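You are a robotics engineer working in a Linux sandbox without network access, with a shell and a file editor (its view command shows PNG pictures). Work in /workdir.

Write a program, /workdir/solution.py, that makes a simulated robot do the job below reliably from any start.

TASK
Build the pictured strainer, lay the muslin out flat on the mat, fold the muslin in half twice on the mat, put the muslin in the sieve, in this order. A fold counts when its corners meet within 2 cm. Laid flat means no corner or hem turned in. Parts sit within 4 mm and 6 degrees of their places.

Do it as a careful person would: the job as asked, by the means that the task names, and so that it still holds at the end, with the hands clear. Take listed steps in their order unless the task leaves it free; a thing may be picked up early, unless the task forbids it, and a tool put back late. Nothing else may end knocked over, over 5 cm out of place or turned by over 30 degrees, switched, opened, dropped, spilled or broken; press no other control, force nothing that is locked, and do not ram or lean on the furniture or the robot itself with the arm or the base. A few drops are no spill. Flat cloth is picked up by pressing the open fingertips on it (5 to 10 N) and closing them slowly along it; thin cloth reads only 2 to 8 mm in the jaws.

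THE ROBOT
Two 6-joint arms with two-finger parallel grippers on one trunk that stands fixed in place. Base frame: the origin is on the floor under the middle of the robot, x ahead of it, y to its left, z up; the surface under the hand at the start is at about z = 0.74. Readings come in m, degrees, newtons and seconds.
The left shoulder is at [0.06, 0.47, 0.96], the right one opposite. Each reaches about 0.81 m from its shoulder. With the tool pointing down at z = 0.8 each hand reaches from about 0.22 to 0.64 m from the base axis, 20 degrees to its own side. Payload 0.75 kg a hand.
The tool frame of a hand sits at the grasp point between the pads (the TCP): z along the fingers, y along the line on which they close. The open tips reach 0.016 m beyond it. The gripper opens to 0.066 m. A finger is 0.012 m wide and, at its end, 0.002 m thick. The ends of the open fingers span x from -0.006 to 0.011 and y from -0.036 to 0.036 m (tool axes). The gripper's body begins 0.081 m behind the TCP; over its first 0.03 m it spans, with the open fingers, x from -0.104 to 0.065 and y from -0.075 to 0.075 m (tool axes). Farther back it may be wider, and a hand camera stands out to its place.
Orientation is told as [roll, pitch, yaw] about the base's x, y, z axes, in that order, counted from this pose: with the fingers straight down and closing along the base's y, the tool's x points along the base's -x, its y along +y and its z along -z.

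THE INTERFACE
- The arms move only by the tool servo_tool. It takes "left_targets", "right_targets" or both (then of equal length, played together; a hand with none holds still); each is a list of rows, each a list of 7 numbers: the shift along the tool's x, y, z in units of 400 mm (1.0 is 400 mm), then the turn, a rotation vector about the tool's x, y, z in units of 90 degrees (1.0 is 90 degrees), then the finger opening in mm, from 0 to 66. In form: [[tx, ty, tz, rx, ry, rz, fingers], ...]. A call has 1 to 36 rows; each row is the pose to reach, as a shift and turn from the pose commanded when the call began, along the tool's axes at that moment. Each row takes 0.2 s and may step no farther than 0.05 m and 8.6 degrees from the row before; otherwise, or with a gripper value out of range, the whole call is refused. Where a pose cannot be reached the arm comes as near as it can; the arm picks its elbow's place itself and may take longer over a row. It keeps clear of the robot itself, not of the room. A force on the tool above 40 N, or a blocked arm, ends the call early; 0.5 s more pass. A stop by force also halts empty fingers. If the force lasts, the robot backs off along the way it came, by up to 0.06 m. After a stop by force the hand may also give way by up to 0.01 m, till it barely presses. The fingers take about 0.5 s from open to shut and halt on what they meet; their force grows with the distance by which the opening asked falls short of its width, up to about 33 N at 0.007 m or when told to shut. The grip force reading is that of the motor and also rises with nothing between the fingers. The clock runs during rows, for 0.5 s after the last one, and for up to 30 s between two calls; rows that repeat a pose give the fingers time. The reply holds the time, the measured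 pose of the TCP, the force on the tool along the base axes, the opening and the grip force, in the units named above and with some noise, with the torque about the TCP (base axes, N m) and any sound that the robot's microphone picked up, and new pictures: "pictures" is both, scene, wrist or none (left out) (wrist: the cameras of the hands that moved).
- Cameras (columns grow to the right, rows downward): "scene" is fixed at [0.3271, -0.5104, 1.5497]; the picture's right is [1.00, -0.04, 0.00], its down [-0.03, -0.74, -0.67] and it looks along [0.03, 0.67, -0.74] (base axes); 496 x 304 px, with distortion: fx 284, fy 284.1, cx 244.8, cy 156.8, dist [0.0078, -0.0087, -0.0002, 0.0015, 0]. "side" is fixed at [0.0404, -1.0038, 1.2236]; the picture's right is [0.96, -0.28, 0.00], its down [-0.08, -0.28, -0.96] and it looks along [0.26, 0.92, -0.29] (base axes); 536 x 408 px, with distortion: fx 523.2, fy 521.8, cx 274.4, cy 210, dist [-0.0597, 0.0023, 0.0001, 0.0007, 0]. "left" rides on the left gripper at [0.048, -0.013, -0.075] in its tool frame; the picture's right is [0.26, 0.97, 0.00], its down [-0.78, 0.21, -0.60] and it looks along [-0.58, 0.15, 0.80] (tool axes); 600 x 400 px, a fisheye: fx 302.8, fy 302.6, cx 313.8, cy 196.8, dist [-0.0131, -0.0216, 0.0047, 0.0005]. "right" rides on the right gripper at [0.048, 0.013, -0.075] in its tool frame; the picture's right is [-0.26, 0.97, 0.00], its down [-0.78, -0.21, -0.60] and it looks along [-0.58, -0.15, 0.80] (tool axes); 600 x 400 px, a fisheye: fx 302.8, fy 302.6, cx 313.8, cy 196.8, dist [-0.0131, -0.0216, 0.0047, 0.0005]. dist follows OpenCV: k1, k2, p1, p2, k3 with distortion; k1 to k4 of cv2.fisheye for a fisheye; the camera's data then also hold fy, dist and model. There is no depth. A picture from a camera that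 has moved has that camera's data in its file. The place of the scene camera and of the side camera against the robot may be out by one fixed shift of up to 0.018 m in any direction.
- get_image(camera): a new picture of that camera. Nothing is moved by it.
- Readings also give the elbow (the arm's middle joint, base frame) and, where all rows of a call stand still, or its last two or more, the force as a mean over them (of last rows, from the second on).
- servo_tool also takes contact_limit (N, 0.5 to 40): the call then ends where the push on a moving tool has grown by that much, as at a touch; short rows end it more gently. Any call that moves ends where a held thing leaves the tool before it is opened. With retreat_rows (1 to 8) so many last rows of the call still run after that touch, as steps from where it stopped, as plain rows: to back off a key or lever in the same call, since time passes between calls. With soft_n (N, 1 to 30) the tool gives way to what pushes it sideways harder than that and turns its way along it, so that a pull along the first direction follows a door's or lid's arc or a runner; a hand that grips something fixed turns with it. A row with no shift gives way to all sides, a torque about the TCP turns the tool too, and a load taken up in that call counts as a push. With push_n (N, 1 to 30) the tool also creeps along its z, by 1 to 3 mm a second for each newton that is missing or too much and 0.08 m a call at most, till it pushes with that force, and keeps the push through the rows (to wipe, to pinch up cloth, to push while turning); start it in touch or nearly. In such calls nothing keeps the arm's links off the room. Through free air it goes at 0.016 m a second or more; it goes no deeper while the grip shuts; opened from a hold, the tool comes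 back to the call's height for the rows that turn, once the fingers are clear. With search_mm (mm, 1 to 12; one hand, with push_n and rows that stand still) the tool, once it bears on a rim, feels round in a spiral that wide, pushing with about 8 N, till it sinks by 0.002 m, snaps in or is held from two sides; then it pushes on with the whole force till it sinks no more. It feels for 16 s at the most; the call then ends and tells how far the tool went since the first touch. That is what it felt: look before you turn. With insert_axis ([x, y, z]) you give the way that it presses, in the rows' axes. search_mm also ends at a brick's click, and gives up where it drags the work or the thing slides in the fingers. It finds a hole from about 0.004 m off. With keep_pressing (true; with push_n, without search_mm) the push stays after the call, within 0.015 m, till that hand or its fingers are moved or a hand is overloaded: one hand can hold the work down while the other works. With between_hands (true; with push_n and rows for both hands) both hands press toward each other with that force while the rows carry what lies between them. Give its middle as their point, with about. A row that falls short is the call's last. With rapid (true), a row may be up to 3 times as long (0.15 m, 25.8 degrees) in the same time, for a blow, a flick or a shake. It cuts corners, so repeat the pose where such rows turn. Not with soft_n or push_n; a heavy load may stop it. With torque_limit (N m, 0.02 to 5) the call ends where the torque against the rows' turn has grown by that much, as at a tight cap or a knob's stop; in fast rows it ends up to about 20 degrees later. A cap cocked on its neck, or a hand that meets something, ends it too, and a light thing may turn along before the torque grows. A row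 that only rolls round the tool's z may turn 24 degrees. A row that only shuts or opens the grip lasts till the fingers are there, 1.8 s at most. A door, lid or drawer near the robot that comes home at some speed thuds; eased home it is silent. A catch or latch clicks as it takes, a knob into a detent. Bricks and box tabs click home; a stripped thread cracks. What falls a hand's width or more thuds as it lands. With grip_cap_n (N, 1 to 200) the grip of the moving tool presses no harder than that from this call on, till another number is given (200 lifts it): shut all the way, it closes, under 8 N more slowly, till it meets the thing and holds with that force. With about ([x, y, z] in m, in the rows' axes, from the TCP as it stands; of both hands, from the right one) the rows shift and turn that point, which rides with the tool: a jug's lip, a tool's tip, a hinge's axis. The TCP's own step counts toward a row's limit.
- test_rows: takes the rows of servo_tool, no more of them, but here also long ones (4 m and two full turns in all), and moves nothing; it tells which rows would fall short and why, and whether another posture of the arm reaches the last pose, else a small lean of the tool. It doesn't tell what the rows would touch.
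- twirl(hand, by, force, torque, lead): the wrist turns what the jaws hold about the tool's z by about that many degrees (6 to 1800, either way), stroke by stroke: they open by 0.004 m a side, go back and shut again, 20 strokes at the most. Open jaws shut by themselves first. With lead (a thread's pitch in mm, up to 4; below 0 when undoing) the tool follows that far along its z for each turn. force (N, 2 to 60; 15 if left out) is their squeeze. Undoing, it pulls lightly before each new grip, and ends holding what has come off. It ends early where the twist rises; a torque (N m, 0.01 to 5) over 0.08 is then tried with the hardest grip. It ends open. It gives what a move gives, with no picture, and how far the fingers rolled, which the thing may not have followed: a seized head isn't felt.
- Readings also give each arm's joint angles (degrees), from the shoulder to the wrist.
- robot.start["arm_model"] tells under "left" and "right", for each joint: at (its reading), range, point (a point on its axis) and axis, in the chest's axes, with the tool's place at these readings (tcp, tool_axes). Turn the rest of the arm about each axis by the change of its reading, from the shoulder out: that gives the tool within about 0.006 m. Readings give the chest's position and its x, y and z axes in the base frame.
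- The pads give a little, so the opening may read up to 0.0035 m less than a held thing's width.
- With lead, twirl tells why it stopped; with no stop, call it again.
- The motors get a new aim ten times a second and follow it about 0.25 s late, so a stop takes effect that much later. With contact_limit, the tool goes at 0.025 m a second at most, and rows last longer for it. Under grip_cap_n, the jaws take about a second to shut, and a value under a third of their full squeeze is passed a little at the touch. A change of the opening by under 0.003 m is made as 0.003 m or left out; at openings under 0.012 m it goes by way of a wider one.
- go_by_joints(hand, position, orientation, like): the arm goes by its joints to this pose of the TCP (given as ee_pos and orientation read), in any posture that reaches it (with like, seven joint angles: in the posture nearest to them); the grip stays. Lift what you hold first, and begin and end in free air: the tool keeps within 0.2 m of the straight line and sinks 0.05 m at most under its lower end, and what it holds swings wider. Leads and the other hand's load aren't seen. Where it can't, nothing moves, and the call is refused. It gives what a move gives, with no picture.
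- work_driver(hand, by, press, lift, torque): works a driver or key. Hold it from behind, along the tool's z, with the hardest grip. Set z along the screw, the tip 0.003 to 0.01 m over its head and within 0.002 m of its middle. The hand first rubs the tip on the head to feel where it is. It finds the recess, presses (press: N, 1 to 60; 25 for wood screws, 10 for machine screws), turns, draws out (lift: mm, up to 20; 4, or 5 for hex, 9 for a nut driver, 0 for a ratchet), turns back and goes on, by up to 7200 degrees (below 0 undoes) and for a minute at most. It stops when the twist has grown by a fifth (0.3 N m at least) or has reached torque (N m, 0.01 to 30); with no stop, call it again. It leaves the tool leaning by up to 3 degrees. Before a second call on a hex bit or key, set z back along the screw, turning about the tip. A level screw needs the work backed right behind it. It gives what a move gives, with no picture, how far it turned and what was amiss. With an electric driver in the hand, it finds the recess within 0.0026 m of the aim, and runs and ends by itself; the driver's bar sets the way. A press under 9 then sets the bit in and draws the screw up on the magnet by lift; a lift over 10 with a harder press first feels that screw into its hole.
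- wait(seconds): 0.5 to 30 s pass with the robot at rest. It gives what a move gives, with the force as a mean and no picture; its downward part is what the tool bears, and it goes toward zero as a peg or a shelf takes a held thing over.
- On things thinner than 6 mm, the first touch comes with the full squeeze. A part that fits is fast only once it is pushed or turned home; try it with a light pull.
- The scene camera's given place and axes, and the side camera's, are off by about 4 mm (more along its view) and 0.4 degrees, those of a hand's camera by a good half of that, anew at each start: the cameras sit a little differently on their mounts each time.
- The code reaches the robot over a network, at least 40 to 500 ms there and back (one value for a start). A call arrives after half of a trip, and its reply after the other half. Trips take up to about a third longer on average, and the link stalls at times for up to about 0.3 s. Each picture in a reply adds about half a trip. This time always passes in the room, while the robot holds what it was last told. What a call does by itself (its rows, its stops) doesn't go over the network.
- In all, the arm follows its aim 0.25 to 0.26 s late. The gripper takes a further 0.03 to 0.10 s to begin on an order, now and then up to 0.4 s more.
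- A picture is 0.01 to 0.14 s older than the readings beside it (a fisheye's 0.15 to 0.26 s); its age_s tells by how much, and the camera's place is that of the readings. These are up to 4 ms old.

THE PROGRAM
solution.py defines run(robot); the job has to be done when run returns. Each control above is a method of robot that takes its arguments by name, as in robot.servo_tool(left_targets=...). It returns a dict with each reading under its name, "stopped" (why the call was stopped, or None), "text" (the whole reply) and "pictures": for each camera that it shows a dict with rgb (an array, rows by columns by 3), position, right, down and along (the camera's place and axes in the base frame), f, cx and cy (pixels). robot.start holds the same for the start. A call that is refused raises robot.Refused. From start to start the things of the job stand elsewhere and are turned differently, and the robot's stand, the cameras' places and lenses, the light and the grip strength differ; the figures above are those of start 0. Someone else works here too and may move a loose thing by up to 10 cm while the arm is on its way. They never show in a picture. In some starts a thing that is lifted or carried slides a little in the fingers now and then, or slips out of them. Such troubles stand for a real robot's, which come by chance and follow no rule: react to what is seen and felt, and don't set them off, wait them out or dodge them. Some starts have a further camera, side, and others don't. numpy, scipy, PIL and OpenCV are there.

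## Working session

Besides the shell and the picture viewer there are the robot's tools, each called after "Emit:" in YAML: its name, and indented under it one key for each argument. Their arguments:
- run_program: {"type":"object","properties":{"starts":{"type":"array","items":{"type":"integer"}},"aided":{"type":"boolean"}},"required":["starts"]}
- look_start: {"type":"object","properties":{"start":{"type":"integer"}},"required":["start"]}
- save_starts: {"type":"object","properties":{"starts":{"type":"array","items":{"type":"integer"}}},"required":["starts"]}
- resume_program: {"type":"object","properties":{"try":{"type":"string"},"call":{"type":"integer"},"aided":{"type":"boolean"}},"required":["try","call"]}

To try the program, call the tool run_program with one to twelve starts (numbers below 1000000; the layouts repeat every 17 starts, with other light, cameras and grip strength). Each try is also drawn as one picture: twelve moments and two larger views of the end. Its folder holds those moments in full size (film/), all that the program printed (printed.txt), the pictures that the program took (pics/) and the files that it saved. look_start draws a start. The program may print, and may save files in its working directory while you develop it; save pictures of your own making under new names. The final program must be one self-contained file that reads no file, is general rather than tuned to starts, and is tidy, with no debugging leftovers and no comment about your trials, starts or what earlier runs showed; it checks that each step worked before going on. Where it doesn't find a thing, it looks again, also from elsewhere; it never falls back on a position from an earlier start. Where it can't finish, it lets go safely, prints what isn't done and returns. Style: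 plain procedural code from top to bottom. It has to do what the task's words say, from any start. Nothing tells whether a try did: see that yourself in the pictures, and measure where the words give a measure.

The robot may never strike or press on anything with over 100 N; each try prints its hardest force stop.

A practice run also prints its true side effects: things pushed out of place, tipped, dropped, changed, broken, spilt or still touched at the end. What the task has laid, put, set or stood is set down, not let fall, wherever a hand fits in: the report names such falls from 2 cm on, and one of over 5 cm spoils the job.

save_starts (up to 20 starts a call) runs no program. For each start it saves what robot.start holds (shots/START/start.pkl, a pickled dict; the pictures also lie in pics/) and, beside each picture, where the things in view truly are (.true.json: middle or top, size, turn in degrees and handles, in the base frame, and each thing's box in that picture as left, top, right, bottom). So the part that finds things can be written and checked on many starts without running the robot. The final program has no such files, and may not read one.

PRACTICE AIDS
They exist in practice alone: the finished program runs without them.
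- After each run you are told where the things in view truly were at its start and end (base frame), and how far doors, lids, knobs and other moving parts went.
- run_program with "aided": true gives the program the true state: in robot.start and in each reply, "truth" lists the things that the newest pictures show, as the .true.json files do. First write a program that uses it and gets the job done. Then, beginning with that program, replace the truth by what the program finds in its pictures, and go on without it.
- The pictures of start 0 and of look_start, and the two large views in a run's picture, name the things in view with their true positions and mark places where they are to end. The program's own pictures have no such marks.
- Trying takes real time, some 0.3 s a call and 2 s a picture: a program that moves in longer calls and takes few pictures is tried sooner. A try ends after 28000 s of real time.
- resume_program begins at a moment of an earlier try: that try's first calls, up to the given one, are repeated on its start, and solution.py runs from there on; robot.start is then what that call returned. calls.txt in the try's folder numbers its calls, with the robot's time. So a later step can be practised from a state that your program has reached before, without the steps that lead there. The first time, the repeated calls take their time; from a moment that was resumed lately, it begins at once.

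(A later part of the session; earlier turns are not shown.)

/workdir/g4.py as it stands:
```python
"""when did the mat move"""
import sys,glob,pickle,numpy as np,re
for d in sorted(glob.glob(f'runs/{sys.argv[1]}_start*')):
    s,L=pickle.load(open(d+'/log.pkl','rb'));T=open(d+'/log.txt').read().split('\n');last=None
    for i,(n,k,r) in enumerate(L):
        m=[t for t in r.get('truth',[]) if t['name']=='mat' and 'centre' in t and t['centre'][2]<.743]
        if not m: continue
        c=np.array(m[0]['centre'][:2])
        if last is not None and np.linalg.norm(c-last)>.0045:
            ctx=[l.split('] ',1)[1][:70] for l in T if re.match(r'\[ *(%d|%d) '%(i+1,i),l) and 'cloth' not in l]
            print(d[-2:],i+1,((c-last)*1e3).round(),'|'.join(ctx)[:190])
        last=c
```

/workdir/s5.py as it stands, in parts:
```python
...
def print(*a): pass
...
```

```bash
cd /workdir; for s in 34 36 40 42 43 50 39 46; do echo "== $s"; grep -E "F2 |VAR2|overhang|dragged [lr]|SIEVE|zone|carry|turn |FOLD" runs/040_start$s/log.txt | sed -n '/VAR2/,$p' | grep -v "pinched\|hanging\|lifted\|smoothed" | cut -c7-140 | head -24; done
```

```text
== 34
94.4] VAR2 0.045 (-0.008, 0.024, 0.024, 0.0033) 0.6 0.002
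94.4] turn left (-0.008, 0.024, 0.024, 0.0033) 0.0 0.6 [0.6 0.8 0. ]
94.4] F2 before    L2   3  -6  2 | U2  -9  -0 18 | U1-243  10  7 | L1-241  11  2 | spread 243 planar 243
14.2] zone 321 0
19.5] F2 down      L2   3  -6  2 | U2  -6   8 13 | U1   5   7 12 | L1  -0   4 18 | spread 16 planar 11
26.6] F2 released  L2   3  -6  1 | U2  -6  11  9 | U1   4  11  4 | L1  -2   9 12 | spread 15 planar 12
48.2] overhang {'left': array([6.7, 8.1])}
55.0] dragged left [10. 13.  0.] [0.2 1.  0.4]
56.8] F2 dragged   L2   3  -6  1 | U2   5  10  6 | U1  16  10  4 | L1   2  15  8 | spread 19 planar 19
58.8] overhang {'left': array([20.8,  7.8])}
65.9] dragged left [ -7. -21.   0.] [0.3 1.6 0.2]
67.7] F2 dragged   L2   4  -5  1 | U2  -4   8  9 | U1   1   6  9 | L1 -15   8  9 | spread 19 planar 17
67.7] FOLD2 True
72.3] F2 seen      L2   4  -5  1 | U2  -4   8  9 | U1   1   6  9 | L1 -15   8  9 | spread 19 planar 17
72.3] FOLD2 True
72.3] carry (-0.008, 0.036, 0.036, 0.005) 0.0 [-6. -1.  8.]
93.2] zone 322 0
06.1] F2 down      L2 267 104 14 | U2  -7   1 24 | U1  -2  -1 31 | L1 -16   0 34 | spread 25 planar 16
10.5] SIEVE True
10.5] F2 end       L2 270 120 12 | U2  -8   0 21 | U1   0   4 25 | L1 -17   3 25 | spread 21 planar 17
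13.1] F2 end       L2 270 120 12 | U2  -8   0 21 | U1   0   4 25 | L1 -17   3 25 | spread 21 planar 17
== 36
87.1] VAR2 0.045 (-0.008, 0.018, 0.018, 0.0033) 0.3 0.003
87.1] turn left (-0.008, 0.018, 0.018, 0.0033) 0.0 0.3 [0.7 0.8 0. ]
87.1] F2 before    L2  -2  -9  1 | U2  -9  -3 22 | U1-223  -2  2 | L1-232   8  1 | spread 232 planar 232
10.8] zone 321 320
23.9] F2 seen      L2  -2  -9  1 | U2  -9  -2 22 | U1-221  -3  3 | L1-231   4  1 | spread 231 planar 231
23.9] turn left (-0.0104, 0.0316, 0.031599999999999996, 0.0033) 0.0 0.3 [0.7 0.8 0. ]
23.9] F2 before    L2  -2  -9  1 | U2  -9  -2 22 | U1-221  -3  3 | L1-231   4  1 | spread 231 planar 231
45.1] zone 321 0
50.0] F2 down      L2  -0  -9  0 | U2 -10  -2 24 | U1 -20  -9 27 | L1 -20   2 21 | spread 35 planar 22
55.9] F2 released  L2  -0  -9  0 | U2  -1   4 19 | U1  -1 -11 19 | L1  -8   2 13 | spread 22 planar 15
80.7] overhang {'left': array([10.1, -7.4])}
89.2] dragged left [-8.  2.  0.] [-0.4  1.2 -0.4]
91.0] F2 dragged   L2  -2  -9  1 | U2   2  11 12 | U1   5   2 16 | L1 -18  14  8 | spread 27 planar 26
91.0] FOLD2 True
95.7] F2 seen      L2  -2  -9  1 | U2   2  11 12 | U1   5   2 16 | L1 -18  14  8 | spread 27 planar 26
95.7] FOLD2 False
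95.7] carry (-0.008, 0.036, 0.036, 0.005) 0.0 [-7. -0.  3.]
18.3] zone 318 0
31.2] F2 down      L2 236 103 14 | U2  -8   2 32 | U1  -3  -1 38 | L1 -20  -0 28 | spread 24 planar 20
35.9] SIEVE True
35.9] F2 end       L2 240 115  1 | U2  -3  16 20 | U1   3  10 20 | L1 -19   3 17 | spread 25 planar 23
38.4] F2 end       L2 240 115  1 | U2  -3  16 20 | U1   3  10 20 | L1 -19   3 17 | spread 25 planar 23
== 40
68.0] VAR2 0.045 (-0.008, 0.018, 0.018, 0.0033) 0.6 0.002
68.0] turn left (-0.008, 0.018, 0.018, 0.0033) 0.0 0.6 [0.7 0.7 0. ]
68.0] F2 before    L2   6 -15  1 | U2   3   6  7 | U1-235   6  2 | L1-245  15  6 | spread 248 planar 248
96.4] zone 321 37
01.8] F2 down      L2   6 -15  1 | U2  -2   7  4 | U1 -19   2 21 | L1 -24  -5 30 | spread 38 planar 25
08.9] F2 released  L2   6 -15  1 | U2  -0   7  3 | U1  12   7 12 | L1  14  12 11 | spread 21 planar 18
30.2] overhang {'left': array([20.5,  8.2])}
37.1] dragged left [-16.  -5.   0.] [-0.7  1.3 -0.3]
38.8] F2 dragged   L2   6 -15  1 | U2  -0   7  1 | U1   2   5 12 | L1  -5  13  5 | spread 14 planar 13
38.8] FOLD2 True
43.4] F2 seen      L2   6 -15  1 | U2  -0   7  1 | U1   2   5 12 | L1  -5  13  5 | spread 14 planar 13
43.4] FOLD2 True
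43.4] carry (-0.008, 0.036, 0.036, 0.005) 0.0 [-15.   6. -86.]
61.7] zone 319 54
74.1] F2 down      L2  70-259 -1 | U2  -6   4  5 | U1 131 107 20 | L1 117 117 31 | spread 172 planar 171
78.4] SIEVE True
78.4] F2 end       L2  69-259 -1 | U2  -5   3  5 | U1 133 128  5 | L1 118 134  7 | spread 187 planar 187
84.0] F2 end       L2  69-259 -1 | U2  -5   3  5 | U1 133 128  5 | L1 118 134  7 | spread 187 planar 187
== 42
65.2] VAR2 0.045 (-0.008, 0.024, 0.024, 0.0033) 0.3 0.003
65.2] turn left (-0.008, 0.024, 0.024, 0.0033) 0.0 0.3 [0.6 0.8 0. ]
65.2] F2 before    L2   8  -6  6 | U2  -2  10  4 | U1-234   5 13 | L1-237   6  9 | spread 237 planar 237
87.2] zone 320 35
93.0] F2 down      L2   8  -6  6 | U2  -1  10  5 | U1  -3  -1 17 | L1 -18   5 19 | spread 23 planar 18
99.7] F2 released  L2   9  -5  5 | U2  -2   9  4 | U1   1   4  5 | L1 -17   8 10 | spread 19 planar 18
23.3] overhang {'left': array([9.4, 4.3])}
30.7] dragged left [-5.  0.  0.] [ 0.3  1.  -0.3]
32.7] F2 dragged   L2   9  -5  5 | U2  -2  10  2 | U1  -8   5  3 | L1 -23   6  9 | spread 24 planar 24
32.7] FOLD2 True
37.7] F2 seen      L2   9  -5  5 | U2  -2  10  2 | U1  -8   5  3 | L1 -23   6  9 | spread 24 planar 24
37.7] FOLD2 True
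37.7] carry (-0.008, 0.036, 0.036, 0.005) 0.0 [ -6.   6. -83.]
58.1] zone 321 0
71.5] F2 down      L2 288-116 23 | U2  -3   5 29 | U1  -3   4 32 | L1  -5  11 31 | spread 14 planar 12
76.6] SIEVE True
76.6] F2 end       L2 312-100  6 | U2   1   0  7 | U1  -6  -1  7 | L1 -12   3 13 | spread 15 planar 13
80.9] F2 end       L2 312-100  6 | U2   1   0  7 | U1  -6  -1  7 | L1 -12   3 13 | spread 15 planar 13
== 43
46.6] VAR2 0.032 (-0.008, 0.024, 0.024, 0.0033) 0.6 0.002
46.6] turn left (-0.008, 0.024, 0.024, 0.0033) 0.0 0.1 [0.6 0.8 0. ]
46.6] F2 before    L2   6   1  6 | U2  -1   4 11 | U1-242  -1 13 | L1-243  -2  1 | spread 243 planar 243
66.3] zone 320 0
71.7] F2 down      L2   6   2  5 | U2  -5   5 14 | U1  -7  -4 25 | L1 -14  -9  9 | spread 22 planar 17
77.2] F2 released  L2   6   2  2 | U2  -1   5  8 | U1   8  -3  3 | L1  -7  -8 11 | spread 18 planar 16
98.5] overhang {'left': array([14. ,  4.2])}
05.4] dragged left [-1. -9.  0.] [-0.7  0.5  0.2]
07.2] F2 dragged   L2   6   2  2 | U2  -3   7  6 | U1   6  -2  3 | L1 -16  -1  7 | spread 22 planar 22
07.2] FOLD2 True
11.8] F2 seen      L2   6   2  2 | U2  -3   7  6 | U1   6  -2  3 | L1 -16  -1  7 | spread 22 planar 22
11.8] FOLD2 True
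11.8] carry (-0.008, 0.036, 0.036, 0.005) -17.0 [-4. 16. -9.]
33.0] zone 318 0
45.6] F2 down      L2 205  62 12 | U2 -15   9 15 | U1  -2   1 19 | L1 -13   6 17 | spread 18 planar 17
54.6] SIEVE True
54.6] F2 end       L2 216  71  2 | U2 -21   9  5 | U1  -4   3 14 | L1 -24   1 10 | spread 25 planar 24
57.0] F2 end       L2 216  71  2 | U2 -21   9  5 | U1  -4   3 14 | L1 -24   1 10 | spread 25 planar 24
== 50
23.3] VAR2 0.045 (-0.008, 0.024, 0.024, 0.0033) 0.0 0.0
23.3] turn left (-0.008, 0.024, 0.024, 0.0033) 0.0 0.0 [0.7 0.7 0. ]
23.3] F2 before    L2   7 -10  1 | U2  -4   3 13 | U1-241  14 15 | L1-227  11  1 | spread 242 planar 241
43.2] zone 319 0
48.6] F2 down      L2   7 -10  1 | U2   1   5  6 | U1   6   4  9 | L1 -13  -0 16 | spread 21 planar 20
54.0] F2 released  L2   7 -10  1 | U2   0   6  5 | U1   7   6  5 | L1 -13   6 16 | spread 23 planar 20
75.7] overhang {'left': array([8.5, 0.1])}
75.7] FOLD2 True
80.7] F2 seen      L2   7 -10  1 | U2  -0   6  5 | U1  -2   9  6 | L1 -22  10 17 | spread 29 planar 24
80.7] FOLD2 True
80.7] carry (-0.008, 0.036, 0.036, 0.005) 0.0 [-6. -1.  5.]
02.4] zone 321 118
15.0] SIEVE False
15.0] F2 end       L2   7 -10  1 | U2  -3  -1 13 | U1  -3   5 23 | L1 -31  10 22 | spread 38 planar 32
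20.9] F2 seen      L2   7 -10  1 | U2  -3  -1 13 | U1  -3   5 23 | L1 -31  10 22 | spread 38 planar 32
20.9] carry (-0.008, 0.05, 0.05, 0.006) 0.0 [-2.  0. -0.]
41.2] zone 312 0
53.4] F2 down      L2 247  58 15 | U2   0   4 16 | U1   2   4 40 | L1 -11  29 31 | spread 35 planar 31
57.9] SIEVE True
57.9] F2 end       L2 269  60  2 | U2  -2  -1  3 | U1  12   4 17 | L1  -7  29 20 | spread 35 planar 31
61.4] F2 end       L2 269  60  2 | U2  -2  -1  3 | U1  12   4 17 | L1  -7  29 20 | spread 35 planar 31
== 39
76.1] VAR2 0.032 (-0.008, 0.024, 0.024, 0.0033) 0.3 0.003
76.1] turn left (-0.008, 0.024, 0.024, 0.0033) 0.0 0.3 [0.7 0.7 0. ]
76.1] F2 before    L2  12  -5 15 | U2 -11   8  6 | U1-241   2  1 | L1-240   5  1 | spread 242 planar 241
96.3] zone 319 300
09.4] F2 seen      L2  14  -4 14 | U2 -11   9  5 | U1-237  -1  1 | L1-240   3  1 | spread 240 planar 240
09.4] turn left (-0.0104, 0.0376, 0.0376, 0.0033) 0.0 0.3 [0.7 0.7 0. ]
09.4] F2 before    L2  14  -4 14 | U2 -11   9  5 | U1-237  -1  1 | L1-240   3  1 | spread 240 planar 240
29.4] zone 319 0
34.0] F2 down      L2  16  -4 13 | U2 -10  10  6 | U1 -61  -9 12 | L1 -57  -0  6 | spread 62 planar 62
40.0] F2 released  L2  16  -3 11 | U2  -8  10  5 | U1 -13  -4 16 | L1 -31  10 17 | spread 33 planar 32
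61.8] overhang {'left': array([17.5,  7.5])}
68.7] dragged left [ -2. -14.   0.] [ 0.5  1.1 -0.1]
70.6] F2 dragged   L2  18  -4 10 | U2 -11  14  3 | U1 -16  -1 11 | L1 -41  10 14 | spread 42 planar 42
70.6] FOLD2 True
75.3] F2 seen      L2  18  -4 10 | U2 -11  14  3 | U1 -16  -1 11 | L1 -41  10 14 | spread 42 planar 42
75.3] FOLD2 True
75.3] carry (-0.008, 0.036, 0.036, 0.005) 0.0 [-7.  0. -1.]
96.7] zone 324 0
09.6] F2 down      L2 305  66 20 | U2  -2  18 14 | U1  -2  11 23 | L1-139  46 -3 | spread 149 planar 147
14.3] SIEVE True
14.3] F2 end       L2 319  71 18 | U2  -4  16 14 | U1 -13   4 24 | L1-154  41 -3 | spread 161 planar 159
17.8] F2 end       L2 319  71 18 | U2  -4  16 14 | U1 -13   4 24 | L1-154  41 -3 | spread 161 planar 159
== 46
83.7] VAR2 0.045 (-0.008, 0.024, 0.024, 0.0033) 0.6 0.002
83.7] turn left (-0.008, 0.024, 0.024, 0.0033) 0.0 0.6 [0.6 0.8 0. ]
83.7] F2 before    L2   6   3  8 | U2  -4  -2  8 | U1-228 -37 14 | L1-222 -45 12 | spread 231 planar 231
03.5] zone 321 0
08.6] F2 down      L2   6   3  8 | U2  -2  -2  9 | U1 -21 -33 19 | L1 -20 -44 20 | spread 50 planar 48
16.0] F2 released  L2   6   3  8 | U2  -2  -1  8 | U1  -3 -36  7 | L1  -9 -45 10 | spread 45 planar 45
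37.7] overhang {'left': array([-5.3, 58.6])}
45.0] dragged left [10. 12.  0.] [ 0.4 -0.3  0.4]
46.9] F2 dragged   L2   6   3  7 | U2  -5   3 10 | U1   1 -35  7 | L1   0 -36  8 | spread 39 planar 39
48.9] overhang {'left': array([58.9, 59.6])}
62.4] dragged left [ 10. -83.   0.] [2.1 5.6 0.2]
64.2] F2 dragged   L2 -45 -54  7 | U2  -5   4  9 | U1  -2 -35  8 | L1  -2 -35  9 | spread 39 planar 39
64.2] FOLD2 True
int("FOLD2", fold_second(w, cloth)); cloth = search_cloth(w); print("FOLD2", has_folds(cloth, 2)); v += 5
```

```bash
cd /workdir; cat > h1.py <<'E'
import sys,re,glob,collections
stat=collections.defaultdict(lambda:[0,0])
for run in sys.argv[1:]:
  for f in sorted(glob.glob('runs/%s_start*/log.txt'%run)):
    cur=[]
    for l in open(f):
        m=re.search(r"pressed (\w+) \((.*?)\) (.*)",l)
        if m: cur.append((m[1],tuple(round(float(x)*1e3) for x in re.findall(r"-?\d+\.\d+(?:e-\d+)?",m[2].replace('np.float64',''))),m[3]))
        m=re.search(r"\] lifted \[(.*)\]",l)
        if m:
            for c,o in zip(cur,map(float,m[1].split(','))):
                stat[c[1]][0]+=1; stat[c[1]][1]+=o>0.0008
                if o<=.0008 and run=='040': print(f[9:17],l[:12],c)
            cur=[]
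for k,v in sorted(stat.items()): print(k,v)
E
python3 h1.py 038 039 040; python3 g4.py 040 | head -40
```

```text
start34/ [ 44 122.9]  ('right', (6, 48, 27, 0), '[0.66   0.5783 0.4523] [ 0.9  0.8 11.3] [ 5. -2. 69.]')
start34/ [ 62 176.6]  ('left', (-7, 21, 21, 2), '[ 0.1262 -0.3157 -0.9   ] [ 7.3 -5.  11.4] [ -3.  -4. -11.]')
start34/ [ 67 185.9]  ('left', (-9, 35, 35, 2), '[ 0.1531 -0.169  -1.2174] [ 3.7 -2.2  6.3] [ -3.  -4. -11.]')
start35/ [ 27  85.1]  ('left', (-7, 21, 21, 2), '[ 1.6169 -1.0934  0.1379] [ 1.5 -2.5 11. ] [-4. -3. 31.]')
start35/ [ 27  85.1]  ('right', (-7, 21, 21, 2), '[2.11   0.542  0.8806] [6.2 4.9 8.6] [25. -1. 76.]')
start35/ [ 61 201.9]  ('right', (6, 48, 27, 0), '[0.3414 1.2909 0.694 ] [6.5 6.7 9. ] [20. -2. 84.]')
start35/ [ 82 266.1]  ('left', (-7, 21, 21, 2), '[-0.7136  0.7683  0.1812] [-1.3  1.1  8.4] [ -0.  11. -27.]')
start35/ [107 337.2]  ('left', (-7, 21, 21, 2), '[ 0.4667 -0.1687  1.169 ] [-3.3  1.1  4. ] [ -2.   5. -67.]')
start35/ [107 337.2]  ('right', (-7, 21, 21, 2), '[-0.6126  0.0968  1.2085] [1.5 2.4 3.9] [ 21. -14.  69.]')
start35/ [123 385.9]  ('left', (-7, 21, 21, 2), '[ 1.9946 -0.1221  1.3037] [ 1.4 -1.7  4.3] [ -7.  -1. -33.]')
start35/ [128 395.8]  ('left', (-9, 35, 35, 2), '[ 0.639  -1.0702  1.7188] [ 1.4 -0.5  7.1] [ -7.  -1. -33.]')
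start36/ [ 45 128.2]  ('left', (-7, 21, 21, 2), '[ 2.8237 -0.5626 -5.7766] [ 4.1 -2.7 12.2] [-11.  -3. -47.]')
start36/ [ 51 139.6]  ('left', (-9, 35, 35, 2), '[ 1.8708 -1.0361 -5.0618] [ 4.1 -1.9 12.3] [-11.  -3. -47.]')
start36/ [ 62 167.5]  ('left', (-7, 21, 21, 2), '[ 1.2668 -0.7706 -5.6796] [0.1 0.  3.2] [ -7.   0. -45.]')
start36/ [ 84 223.6]  ('right', (-7, 21, 21, 2), '[-2.3847 -1.4756 -3.5463] [2.3 2.8 2.7] [ 30. -18.  50.]')
start36/ [ 89 233.2]  ('right', (-9, 35, 35, 2), '[-0.4868 -1.1686 -3.7122] [0.3 0.3 3.5] [ 30. -18.  50.]')
start36/ [143 400.1]  ('left', (-7, 21, 21, 2), '[ 1.8876 -0.3269 -5.8626] [ 4.5 -2.   9.7] [-11.   2. -73.]')
start36/ [143 400.1]  ('right', (-7, 21, 21, 2), '[-1.5649  2.001  -4.9816] [ 0.5 -0.3  9.1] [ 24. -19.  62.]')
start37/ [ 29  86.1]  ('left', (-7, 21, 21, 2), '[ 0.8963 -0.5527  0.0429] [ 1.1 -1.8 12.2] [-4. -3. 37.]')
start37/ [ 81 245.0]  ('right', (-7, 21, 21, 2), '[-0.4426 -0.9092 -0.2857] [-1.4 -0.8  7.4] [  4.  -3. 145.]')
start37/ [ 86 254.5]  ('right', (-9, 35, 35, 2), '[0.4523 0.5363 0.3687] [ 1.3  0.8 15.1] [  4.  -3. 145.]')
start39/ [ 27  78.0]  ('left', (-7, 21, 21, 2), '[1.2493 0.5206 0.9774] [ 2.  -1.6 10. ] [ -5.   2. -27.]')
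start40/ [ 27  80.2]  ('left', (-7, 21, 21, 2), '[0.2391 1.4902 0.665 ] [1.2 0.3 9.3] [-5. -0.  2.]')
start40/ [ 32  89.2]  ('left', (-9, 35, 35, 2), '[1.3501 0.2185 1.5843] [0.6 0.6 4.4] [-5. -0.  2.]')
start40/ [ 42 117.9]  ('left', (-7, 21, 21, 2), '[0.946  1.1653 1.0875] [ 2.4 -2.2  8. ] [ -4.   3. -30.]')
start40/ [ 42 117.9]  ('right', (-7, 21, 21, 2), '[ 0.3684  0.297  -0.2296] [1.6 1.2 8.2] [ 2. -0. -7.]')
start40/ [ 63 170.0]  ('left', (-7, 21, 21, 2), '[ 1.0075 -0.3362  0.4987] [ 0.2 -1.2  9.7] [  -3.   -4. -126.]')
start40/ [ 82 220.7]  ('left', (-7, 21, 21, 2), '[0.1412 1.1804 1.1106] [ 4.5 -3.4  9. ] [ -4.   3. -30.]')
start40/ [140 384.7]  ('left', (-8, 18, 18, 3), '[-1.4762 -2.166   1.8375] [ 2.9 -4.4  6.9] [ -2. -12. -44.]')
start42/ [ 44 143.3]  ('right', (6, 48, 27, 0), '[1.8288 0.9969 0.4067] [ 4.4  4.2 13.7] [ 5. -1. 76.]')
start42/ [ 49 159.6]  ('right', (-2, 56, 27, 0), '[0.6611 1.6697 0.7527] [ 3.8  4.9 11.2] [ 5. -1. 76.]')
start42/ [ 72 230.7]  ('right', (-7, 21, 21, 2), '[0.7246 1.4265 1.3451] [ 3.6  3.6 12. ] [21. -2. 70.]')
start43/ [ 58 165.8]  ('left', (-7, 21, 21, 2), '[0.3765 0.6254 0.6988] [-0.4 -0.7  8.3] [-11.   2. -72.]')
start43/ [ 76 215.5]  ('right', (-7, 21, 21, 2), '[ 0.3681 -1.3186  0.5996] [ 6.   5.  11.2] [16. -3. 61.]')
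start43/ [ 81 225.0]  ('right', (-9, 35, 35, 2), '[1.3089 0.5703 1.2347] [ 5.5  3.1 11.2] [16. -3. 61.]')
start46/ [ 42 133.5]  ('right', (6, 48, 27, 0), '[-0.7824  0.2229  0.7505] [4.  5.  6.3] [ 0. -0. 41.]')
start46/ [ 74 226.4]  ('right', (-7, 21, 21, 2), '[1.5633 1.4564 1.9413] [ 2.5  1.5 11.5] [ 29. -20.  46.]')
start46/ [103 312.2]  ('left', (-7, 21, 21, 2), '[1.1919 0.3812 1.8768] [ 3.7 -2.4  9.1] [ -3.   4. -52.]')
start46/ [103 312.2]  ('right', (-7, 21, 21, 2), '[0.1117 1.547  0.3816] [2.  5.4 4.8] [24. -8. 83.]')
start46/ [108 321.7]  ('left', (-9, 35, 35, 2), '[0.4203 0.5322 2.7408] [-0.6 -0.8  6.2] [ -3.   4. -52.]')
start46/ [128 382.3]  ('left', (-7, 21, 21, 2), '[1.0303 0.9375 0.6832] [ 1.   0.  10.6] [ -1.   2. -54.]')
start46/ [128 382.3]  ('right', (-7, 21, 21, 2), '[1.8714 1.9653 0.7368] [0.2 0.9 4.4] [ 34. -11.  81.]')
start46/ [133 392.0]  ('left', (-9, 35, 35, 2), '[-0.0566 -0.6288  0.6658] [ 1.9 -0.2  6. ] [ -1.   2. -54.]')
start47/ [ 27  81.8]  ('left', (-7, 21, 21, 2), '[0.1614 1.2591 0.3743] [0.9 0.9 5. ] [ -5.   1. -12.]')
start47/ [134 375.4]  ('left', (-7, 21, 21, 2), '[ 0.7523 -1.1009  0.3788] [ 5.2 -4.5 12.4] [-10.  -6. -31.]')
start47/ [139 383.5]  ('left', (-9, 35, 35, 2), '[-0.3772 -1.2297  1.1863] [ 1.6 -1.2  8.5] [-10.  -6. -31.]')
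start48/ [ 41 129.2]  ('right', (6, 48, 27, 0), '[0.9728 1.0257 1.1735] [1.7 1.8 9.3] [ 5. -2. 66.]')
start48/ [ 57 182.8]  ('right', (-7, 21, 21, 2), '[ 0.9641 -0.1442  0.6611] [ 5.7  3.8 10.9] [ 18. -11.  43.]')
start48/ [ 75 233.0]  ('left', (-7, 21, 21, 2), '[-0.1528  1.4026 -0.0736] [-2.1  0.5 13. ] [  -4.   -4. -137.]')
start48/ [ 80 242.8]  ('left', (-9, 35, 35, 2), '[-1.069   0.0182  0.6429] [ 0.1 -0.5 10.9] [  -4.   -4. -137.]')
start48/ [ 91 273.5]  ('right', (-7, 21, 21, 2), '[1.1555 0.8655 0.6189] [ 0.2 -0.3  8.8] [ 13. -10.  34.]')
start48/ [112 327.5]  ('right', (-7, 21, 21, 2), '[0.0484 0.1033 1.0299] [ 3.1  8.6 10.1] [ 4. -6. 81.]')
start48/ [117 337.4]  ('right', (-9, 35, 35, 2), '[-0.0043  0.3144  1.8173] [ 3.4  7.4 11.3] [ 4. -6. 81.]')
start48/ [156 469.8]  ('left', (-7, 21, 21, 2), '[ 0.4174 -0.3868  0.8703] [ 0.9 -1.5  9. ] [ -3.   4. -51.]')
start50/ [ 29  81.8]  ('left', (-7, 21, 21, 2), '[ 0.3879  0.8186 -0.1778] [ 3.9 -1.9 10.8] [ -4.   3. -31.]')
start50/ [ 34  91.1]  ('left', (-9, 35, 35, 2), '[ 0.397  -0.3959  0.7852] [ 3.8 -1.9  7.4] [ -4.   3. -31.]')
start50/ [ 76 217.4]  ('right', (6, 48, 27, 0), '[1.1497 1.4029 0.6299] [ 2.5  3.  11. ] [ 0. -0. 31.]')
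start50/ [ 83 228.4]  ('right', (-2, 56, 27, 0), '[2.5958 3.3284 7.5166] [ 2.8  3.  -0.3] [ 0. -0. 31.]')
start50/ [151 429.4]  ('right', (-7, 21, 21, 2), '[0.1548 1.1895 0.1095] [ 4.2  1.1 11.9] [20. -3. 67.]')
(-13, 51, 51, 3) [1, 1]
(-10, 32, 32, 3) [2, 2]
(-10, 38, 38, 3) [2, 2]
(-9, 35, 35) [14, 12]
(-9, 35, 35, 2) [37, 24]
(-8, 18, 18, 3) [2, 1]
(-8, 24, 24) [9, 9]
(-8, 24, 24, 3) [7, 7]
(-8, 36, 36) [5, 5]
(-8, 36, 36, 5) [7, 7]
(-8, 50, 50, 6) [1, 1]
(-7, 21, 21) [130, 116]
(-7, 21, 21, 2) [122, 85]
(-2, 56, 27, 0) [6, 4]
(-1, 55, 27) [5, 4]
(1, 57, 29, 0) [20, 20]
(6, 48, 27) [21, 16]
(6, 48, 27, 0) [27, 21]
(18, 60, 39) [3, 3]
(18, 60, 39, 0) [1, 1]
(24, 66, 45) [1, 1]
35 127 [-4. -4.] pressed left (-0.0094, 0.034600000000000006, 0.0346, 0.0025) [ 0.639  |shut left 0.0 [ 0.9719  1.8797 -0.1127] [ 1.7 -2.   0.9]
37 85 [20. 23.] pressed right (-0.0094, 0.034600000000000006, 0.0346, 0.0025) [0.4523 |shut right 0.0 [-3.223  -2.342  -0.9391] [-0.4 -0.7  0.8]
40 31 [ 1. -7.] pressed left (-0.0094, 0.034600000000000006, 0.0346, 0.0025) [1.3501 0|shut left 0.0 [3.7798 8.4391 0.895 ] [-1.4  5.3  9.4]
40 67 [ 9. -5.] pressed left (-0.0094, 0.034600000000000006, 0.0346, 0.0025) [0.0419 0|shut left 0.0012 [-7.059   0.0117  0.1122] [-1.8  0.4  7.7]
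46 225 [  5. -76.] down ('left', np.float64(5.5), np.float64(10.3))|dragged left [ 10. -83.   0.] [2.1 5.6 0.2]
48 79 [ 17. -14.] pressed left (-0.0094, 0.034600000000000006, 0.0346, 0.0025) [-1.069  |shut left 0.0 [-5.0449  1.9109  0.2096] [-2.1  2.6  5.5]
48 116 [ 8. -2.] pressed right (-0.0094, 0.034600000000000006, 0.0346, 0.0025) [-0.0043|shut right 0.0 [-7.4779  0.8812  0.8642] [-2.6  0.6  3.1]
```

```bash
cd /workdir; diff src_039/63_pinch.py src/63_pinch.py; diff src_038/63_pinch.py src_039/63_pinch.py; for r in 036 037 038 039 040; do echo $r; python3 h1.py $r | grep "^("; done
```

```text
4,6c4,6
< # A style tells where the outer and the inner finger start and where they meet, counted inward from the muslin's edge.
< # A scoop sweeps the outer finger along the mat against the inner one, and takes all layers by a short tab;
< # a ridge has both fingers on the cloth, and gathers its top layer alone.
---
> # A style tells where the outer and the inner finger start and where they meet, counted inward from the muslin's edge,
> # and how much lower the outer one stands. A scoop sweeps the outer finger along the mat against the inner one, and
> # takes all layers by a short tab; a ridge has both fingers on the cloth, and gathers its top layer alone.
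8,9c8,9
< SCOOP, WIDE_SCOOP, RIDGE = (-0.007, 0.021, 0.021), (-0.009, 0.035, 0.035), (0.006, 0.048, 0.027)
< PINCH_PUSH, SCOOP_TILT, HEM_INSET = 7.0, 0.06, 0.008
---
> SCOOP, RIDGE = (-0.007, 0.021, 0.021, 0.0025), (0.006, 0.048, 0.027, 0.0)
> PINCH_PUSH, HEM_INSET = 7.0, 0.008
23c23
<     outer, inner, meet = style
---
>     outer, inner, meet, lower = style
27c27
<     tilt = np.cross(way, UP) * (0.0 if outer > 0 else SCOOP_TILT if level else SCOOP_TILT / 2)
---
>     tilt = np.cross(way, UP) * lower / (inner - outer) * (1.0 if level else 0.4)
49c49
<         for extra, own in enumerate([style] + [tuple(np.add(RIDGE, deeper)) for deeper in np.arange(0.0, 0.035, 0.006)]):
---
>         for extra, own in enumerate([style] + [(*np.add(RIDGE[:3], deeper), 0.0) for deeper in np.arange(0.0, 0.035, 0.006)]):
59,60c59,62
<     outer, inner, meet = grasp["style"]
<     style = WIDE_SCOOP if outer < 0 else (outer - 0.007, inner + 0.007, meet)
---
>     outer, inner, meet, lower = grasp["style"]
>     more = min(0.016, 0.065 - (inner - outer))
>     out, along = (0.15 * more, 0.85 * more) if outer < 0 else (more / 2, 0.0)
>     style = (outer - out, inner + more - out, meet + along, lower)
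93,94c95,100
< def come_over(w, poses, grips):
<     """Bring these hands down to just above their poses, with the other one out of the way."""
---
> def in_groups(w, poses):
>     """The hands together if there is room for both at these poses, else one by one."""
>     return [list(poses)] if clearance(w, poses) > 0.005 else [[hand] for hand in poses]
> 
> 
> def park_others(w, hands):
96c102
<         if hand not in poses and np.linalg.norm(miss_of(w, hand, park(w, hand))) > 0.03:
---
>         if hand not in hands and np.linalg.norm(miss_of(w, hand, park(w, hand))) > 0.03:
97a104,108
> 
> 
> def come_over(w, poses, grips):
>     """Bring these hands down to just above their poses, with the other one out of the way."""
>     park_others(w, poses)
114a126
>     w["missed_at"] += [tip_of(grasp["held"]) for hand, grasp in grasps.items() if not holds_cloth(w, hand)]
128c140
< def let_go(w, aways, stroke=0.03, force=0.0, poses=None):
---
> def let_go(w, aways, stroke=0.03, force=0.0, poses=None, opening=16.0):
131c143
<     set_grips(w, aways, 16.0)
---
>     set_grips(w, aways, min(opening, 16.0))
139c151
<             if move_hands(w, goals, grip=16.0, **options):
---
>             if move_hands(w, goals, grip=opening, **options):
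12,16c12,16
< def level_pose(w, hand, spot, yaw, wrist):
<     """The pose with both fingertips level on the spot that leans most nearly as `wrist` tells, and its cost; or None."""
<     for pitch in sorted(np.radians(np.arange(-50, 51, 5)), key=lambda pitch: abs(pitch - wrist @ heading(yaw))):
<         T = raised(at_tip(tool_axes(yaw, pitch), spot), 0.006 * abs(np.sin(pitch)))
<         if fits(w, hand, T, 0.008) and fits(w, hand, raised(T, 0.04), 0.008):
---
> def level_pose(w, hand, spot, yaw, tilt):
>     """The most upright pose with both fingertips on the spot, tipped by the rotation vector `tilt`, and its cost; or None."""
>     for pitch in sorted(np.radians(np.arange(-50, 51, 5)), key=abs):
>         T = raised(at_tip(rot(tilt) @ tool_axes(yaw, pitch), spot), 0.006 * abs(np.sin(pitch)))
>         if fits(w, hand, T, 0.006) and fits(w, hand, raised(T, 0.04), 0.006):
21c21
< def grasps_at(w, hand, edge, way, style, wrist=np.zeros(3)):
---
> def grasps_at(w, hand, edge, way, style):
27,32c27,29
<     tilt = 0.0 if outer > 0 else SCOOP_TILT if level else SCOOP_TILT / 2
<     found = []
<     for cost, T in filter(None, (level_pose(w, hand, spot, bearing(way) + flip, wrist) for flip in (-np.pi / 2, np.pi / 2))):
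<         T = at_tip(rot(np.cross(way, UP) * tilt) @ T[:3, :3], tip_of(T))
<         found.append({"cost": cost, "way": way, "style": style, "pose": T, "held": shifted(T, (meet - (outer + inner) / 2) * way)})
<     return found
---
>     tilt = np.cross(way, UP) * (0.0 if outer > 0 else SCOOP_TILT if level else SCOOP_TILT / 2)
>     return [{"cost": cost, "way": way, "style": style, "pose": T, "held": shifted(T, (meet - (outer + inner) / 2) * way)}
>             for cost, T in filter(None, (level_pose(w, hand, spot, bearing(way) + flip, tilt) for flip in (-np.pi / 2, np.pi / 2)))]
036
037
038
039
(-9, 35, 35) [14, 12]
(-8, 24, 24) [9, 9]
(-8, 36, 36) [5, 5]
(-7, 21, 21) [130, 116]
(-1, 55, 27) [5, 4]
(6, 48, 27) [21, 16]
(18, 60, 39) [3, 3]
(24, 66, 45) [1, 1]
040
(-13, 51, 51, 3) [1, 1]
(-10, 32, 32, 3) [2, 2]
(-10, 38, 38, 3) [2, 2]
(-9, 35, 35, 2) [37, 24]
(-8, 18, 18, 3) [2, 1]
(-8, 24, 24, 3) [7, 7]
(-8, 36, 36, 5) [7, 7]
(-8, 50, 50, 6) [1, 1]
(-7, 21, 21, 2) [122, 85]
(-2, 56, 27, 0) [6, 4]
(1, 57, 29, 0) [20, 20]
(6, 48, 27, 0) [27, 21]
(18, 60, 39, 0) [1, 1]
```

```bash
cd /workdir; for r in 037 038 039 040; do for f in runs/${r}_start*/log.txt; do grep -H -B12 "zone" $f | grep -E "pressed|zone" | sed 's/runs.//;s/.log.txt//;s/np.float64//g' | cut -c1-150 | paste - - | awk '{gsub(/[0-9]+_start[0-9]+:\[ *[0-9]+ +[0-9.]+\] zone/,"ZONE"); print}'; done; done; python3 g4.py 039
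```

```text
ZONE 501 486	ZONE 498 314
039_start18-[ 59 178.5] pressed left (-0.008, 0.024, 0.024) [0.2334 0.4458 0.1818] [-1.4  1.2  7.5] [  3. -21.  25.]	ZONE 321 155
039_start18-[ 76 223.8] pressed left (-0.008, 0.036, 0.036) [ 0.1977 -0.7277  0.9457] [-0.9 -0.5  7.8] [  4. -16.  35.]	ZONE 323 0
039_start21-[130 402.1] pressed left (-0.008, 0.024, 0.024) [0.2585 0.2482 1.4726] [ 1.9 -6.8 11.6] [  4. -11. -10.]	ZONE 320 0
039_start22-[182 548.4] pressed left (-0.008, 0.024, 0.024) [0.4354 0.3781 0.3934] [-0.2  1.2 10.4] [-6. -1.  9.]	ZONE 319 0
039_start23-[ 87 258.0] pressed left (-0.008, 0.036, 0.036) [-0.1788 -1.2041  1.5733] [ 2.9 -4.1  7.2] [  5. -10.  -4.]	ZONE 318 0
039_start26-[177 582.4] pressed left (-0.008, 0.036, 0.036) [-1.0602 -1.0123  1.4941] [0.9 0.5 7.5] [  3. -21.  25.]	ZONE 321 0
039_start27-[204 631.2] pressed left (-0.008, 0.036, 0.036) [-0.5913  1.8284  0.8128] [-1.4  0.7 11.5] [ -3. -11.  13.]	ZONE 319 0
039_start28-[143 448.6] pressed left (-0.008, 0.036, 0.036) [ 1.3632 -0.3631  1.0756] [-0.5  2.   7.1] [-6. -0.  3.]	ZONE 318 0
040_start34-[139 406.8] pressed left (-0.008, 0.024, 0.024, 0.0033) [ 0.7772 -1.8633  0.3648] [ 0.1 -0.4  8.2] [ -2. -11. -39.]	ZONE 321 0
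040_start34-[170 485.8] pressed left (-0.008, 0.036, 0.036, 0.005) [-1.7846  1.1969  2.0611] [0.3 1.7 9.4] [-6. -1.  8.]	ZONE 322 0
040_start36-[216 603.3] pressed left (-0.008, 0.018, 0.018, 0.0033) [-1.3438  1.029  -5.2381] [ 2.4 -5.8 13. ] [  5.  -5. -41.]	ZONE 321 320
040_start36-[230 637.9] pressed left (-0.0104, 0.0316, 0.031599999999999996, 0.0033) [-0.5838  0.4904 -5.0931] [ 1.7 -2.6 11.7] [  3.  -3. -41.]	ZONE 321 0
040_start36-[260 710.9] pressed left (-0.008, 0.036, 0.036, 0.005) [ 0.2856 -0.3361 -4.0335] [ 4.2 -2.9 12.4] [-7. -0.  3.]	ZONE 318 0
040_start39-[ 98 289.1] pressed left (-0.008, 0.024, 0.024, 0.0033) [ 0.2531 -1.2301  0.7462] [0.8 0.2 6.3] [  4.  -4. -42.]	ZONE 319 300
040_start39-[111 322.2] pressed left (-0.0104, 0.0376, 0.0376, 0.0033) [ 0.867  -0.207   0.5481] [ 2.1 -4.5  9.3] [  3.  -3. -42.]	ZONE 319 0
040_start39-[137 389.1] pressed left (-0.008, 0.036, 0.036, 0.005) [-0.5093  0.4742  2.4107] [0.3 0.1 9.4] [-7.  0. -1.]	ZONE 324 0
040_start40-[138 380.1] pressed left (-0.008, 0.018, 0.018, 0.0033) [-1.4762 -2.166   1.8375] [ 2.9 -4.4  6.9] [ -2. -12. -44.]	040_start40-[143 389.1] pressed left (-0.0104, 0.0316, 0.031599999999999996, 0.0033) [1.2894 0.014  2.8193] [ 1.3 -3.3  9.2] [ -2. -12. -44.]
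ZONE 321 37	040_start40-[169 454.4] pressed left (-0.008, 0.036, 0.036, 0.005) [ 0.9331 -1.3897  2.7594] [-1.3  0.2  6.4] [-15.   6. -86.]
ZONE 319 54	
040_start42-[148 478.9] pressed left (-0.008, 0.024, 0.024, 0.0033) [ 0.6525 -2.1422  1.7596] [-0.6  0.3  3.7] [  1.  -8. -39.]	ZONE 320 35
040_start42-[174 550.1] pressed left (-0.008, 0.036, 0.036, 0.005) [-0.1189 -0.6953  1.2549] [ 1.  -1.3  5.6] [ -6.   6. -83.]	ZONE 321 0
040_start43-[156 459.2] pressed left (-0.008, 0.024, 0.024, 0.0033) [-0.0199 -0.9192  1.2102] [ 1.4 -0.7  9.3] [  5.  -4. -37.]	ZONE 320 0
040_start43-[182 525.3] pressed left (-0.008, 0.036, 0.036, 0.005) [ 0.7115 -0.4298  1.3775] [ 1.3  0.7 10.1] [-4. 16. -9.]	ZONE 318 0
040_start46-[198 596.3] pressed left (-0.008, 0.024, 0.024, 0.0033) [-1.2245  1.0451 -0.7199] [1.1 0.2 4.9] [  5.  -4. -39.]	ZONE 321 0
040_start47-[ 80 241.1] pressed left (-0.008, 0.024, 0.024, 0.0033) [ 1.3112 -1.6543  1.5022] [ 1.6 -3.7 10. ] [ -8. -19. -40.]	ZONE 322 322
040_start47-[ 93 273.5] pressed left (-0.0104, 0.0376, 0.0376, 0.0033) [ 2.1697 -2.2764  1.3761] [ 0.  -0.1  7.4] [ -6. -14. -39.]	ZONE 322 115
040_start47-[106 306.6] pressed left (-0.012799999999999999, 0.0512, 0.0512, 0.0033) [-1.1127 -0.5925  1.6115] [ 1.7 -2.2  4.6] [ -7. -14. -39.]	ZONE 322 0
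040_start50-[219 635.6] pressed left (-0.008, 0.024, 0.024, 0.0033) [-0.2681 -0.3106  0.4103] [ 3.4 -6.6 11. ] [  4.  -4. -42.]	ZONE 319 0
040_start50-[241 694.5] pressed left (-0.008, 0.036, 0.036, 0.005) [-0.5321  0.4343  1.3514] [ 1.8 -1.1 10.9] [-6. -1.  5.]	ZONE 321 118
040_start50-[256 734.2] pressed left (-0.008, 0.05, 0.05, 0.006) [ 0.1036 -1.2185 -0.2563] [ 2.6 -0.2  5.8] [-2.  0. -0.]	ZONE 312 0
26 178 [  6. -10.] pressed left (-0.008, 0.036, 0.036) [-1.0602 -1.0123  1.4941] [0.9 0.5|shut left 0.0019 [-1.2132  7.0292  0.6451] [-4.3  6.2 12.2]
27 205 [ 12. -22.] pressed left (-0.008, 0.036, 0.036) [-0.5913  1.8284  0.8128] [-1.4  0|shut left 0.0018 [-0.5221  6.0519  0.4082] [-0.3  2.5  2.8]
28 144 [ 3. -8.] pressed left (-0.008, 0.036, 0.036) [ 1.3632 -0.3631  1.0756] [-0.5  2|shut left 0.0019 [-0.184   6.0683  0.0047] [-2.   5.6  5.5]
```

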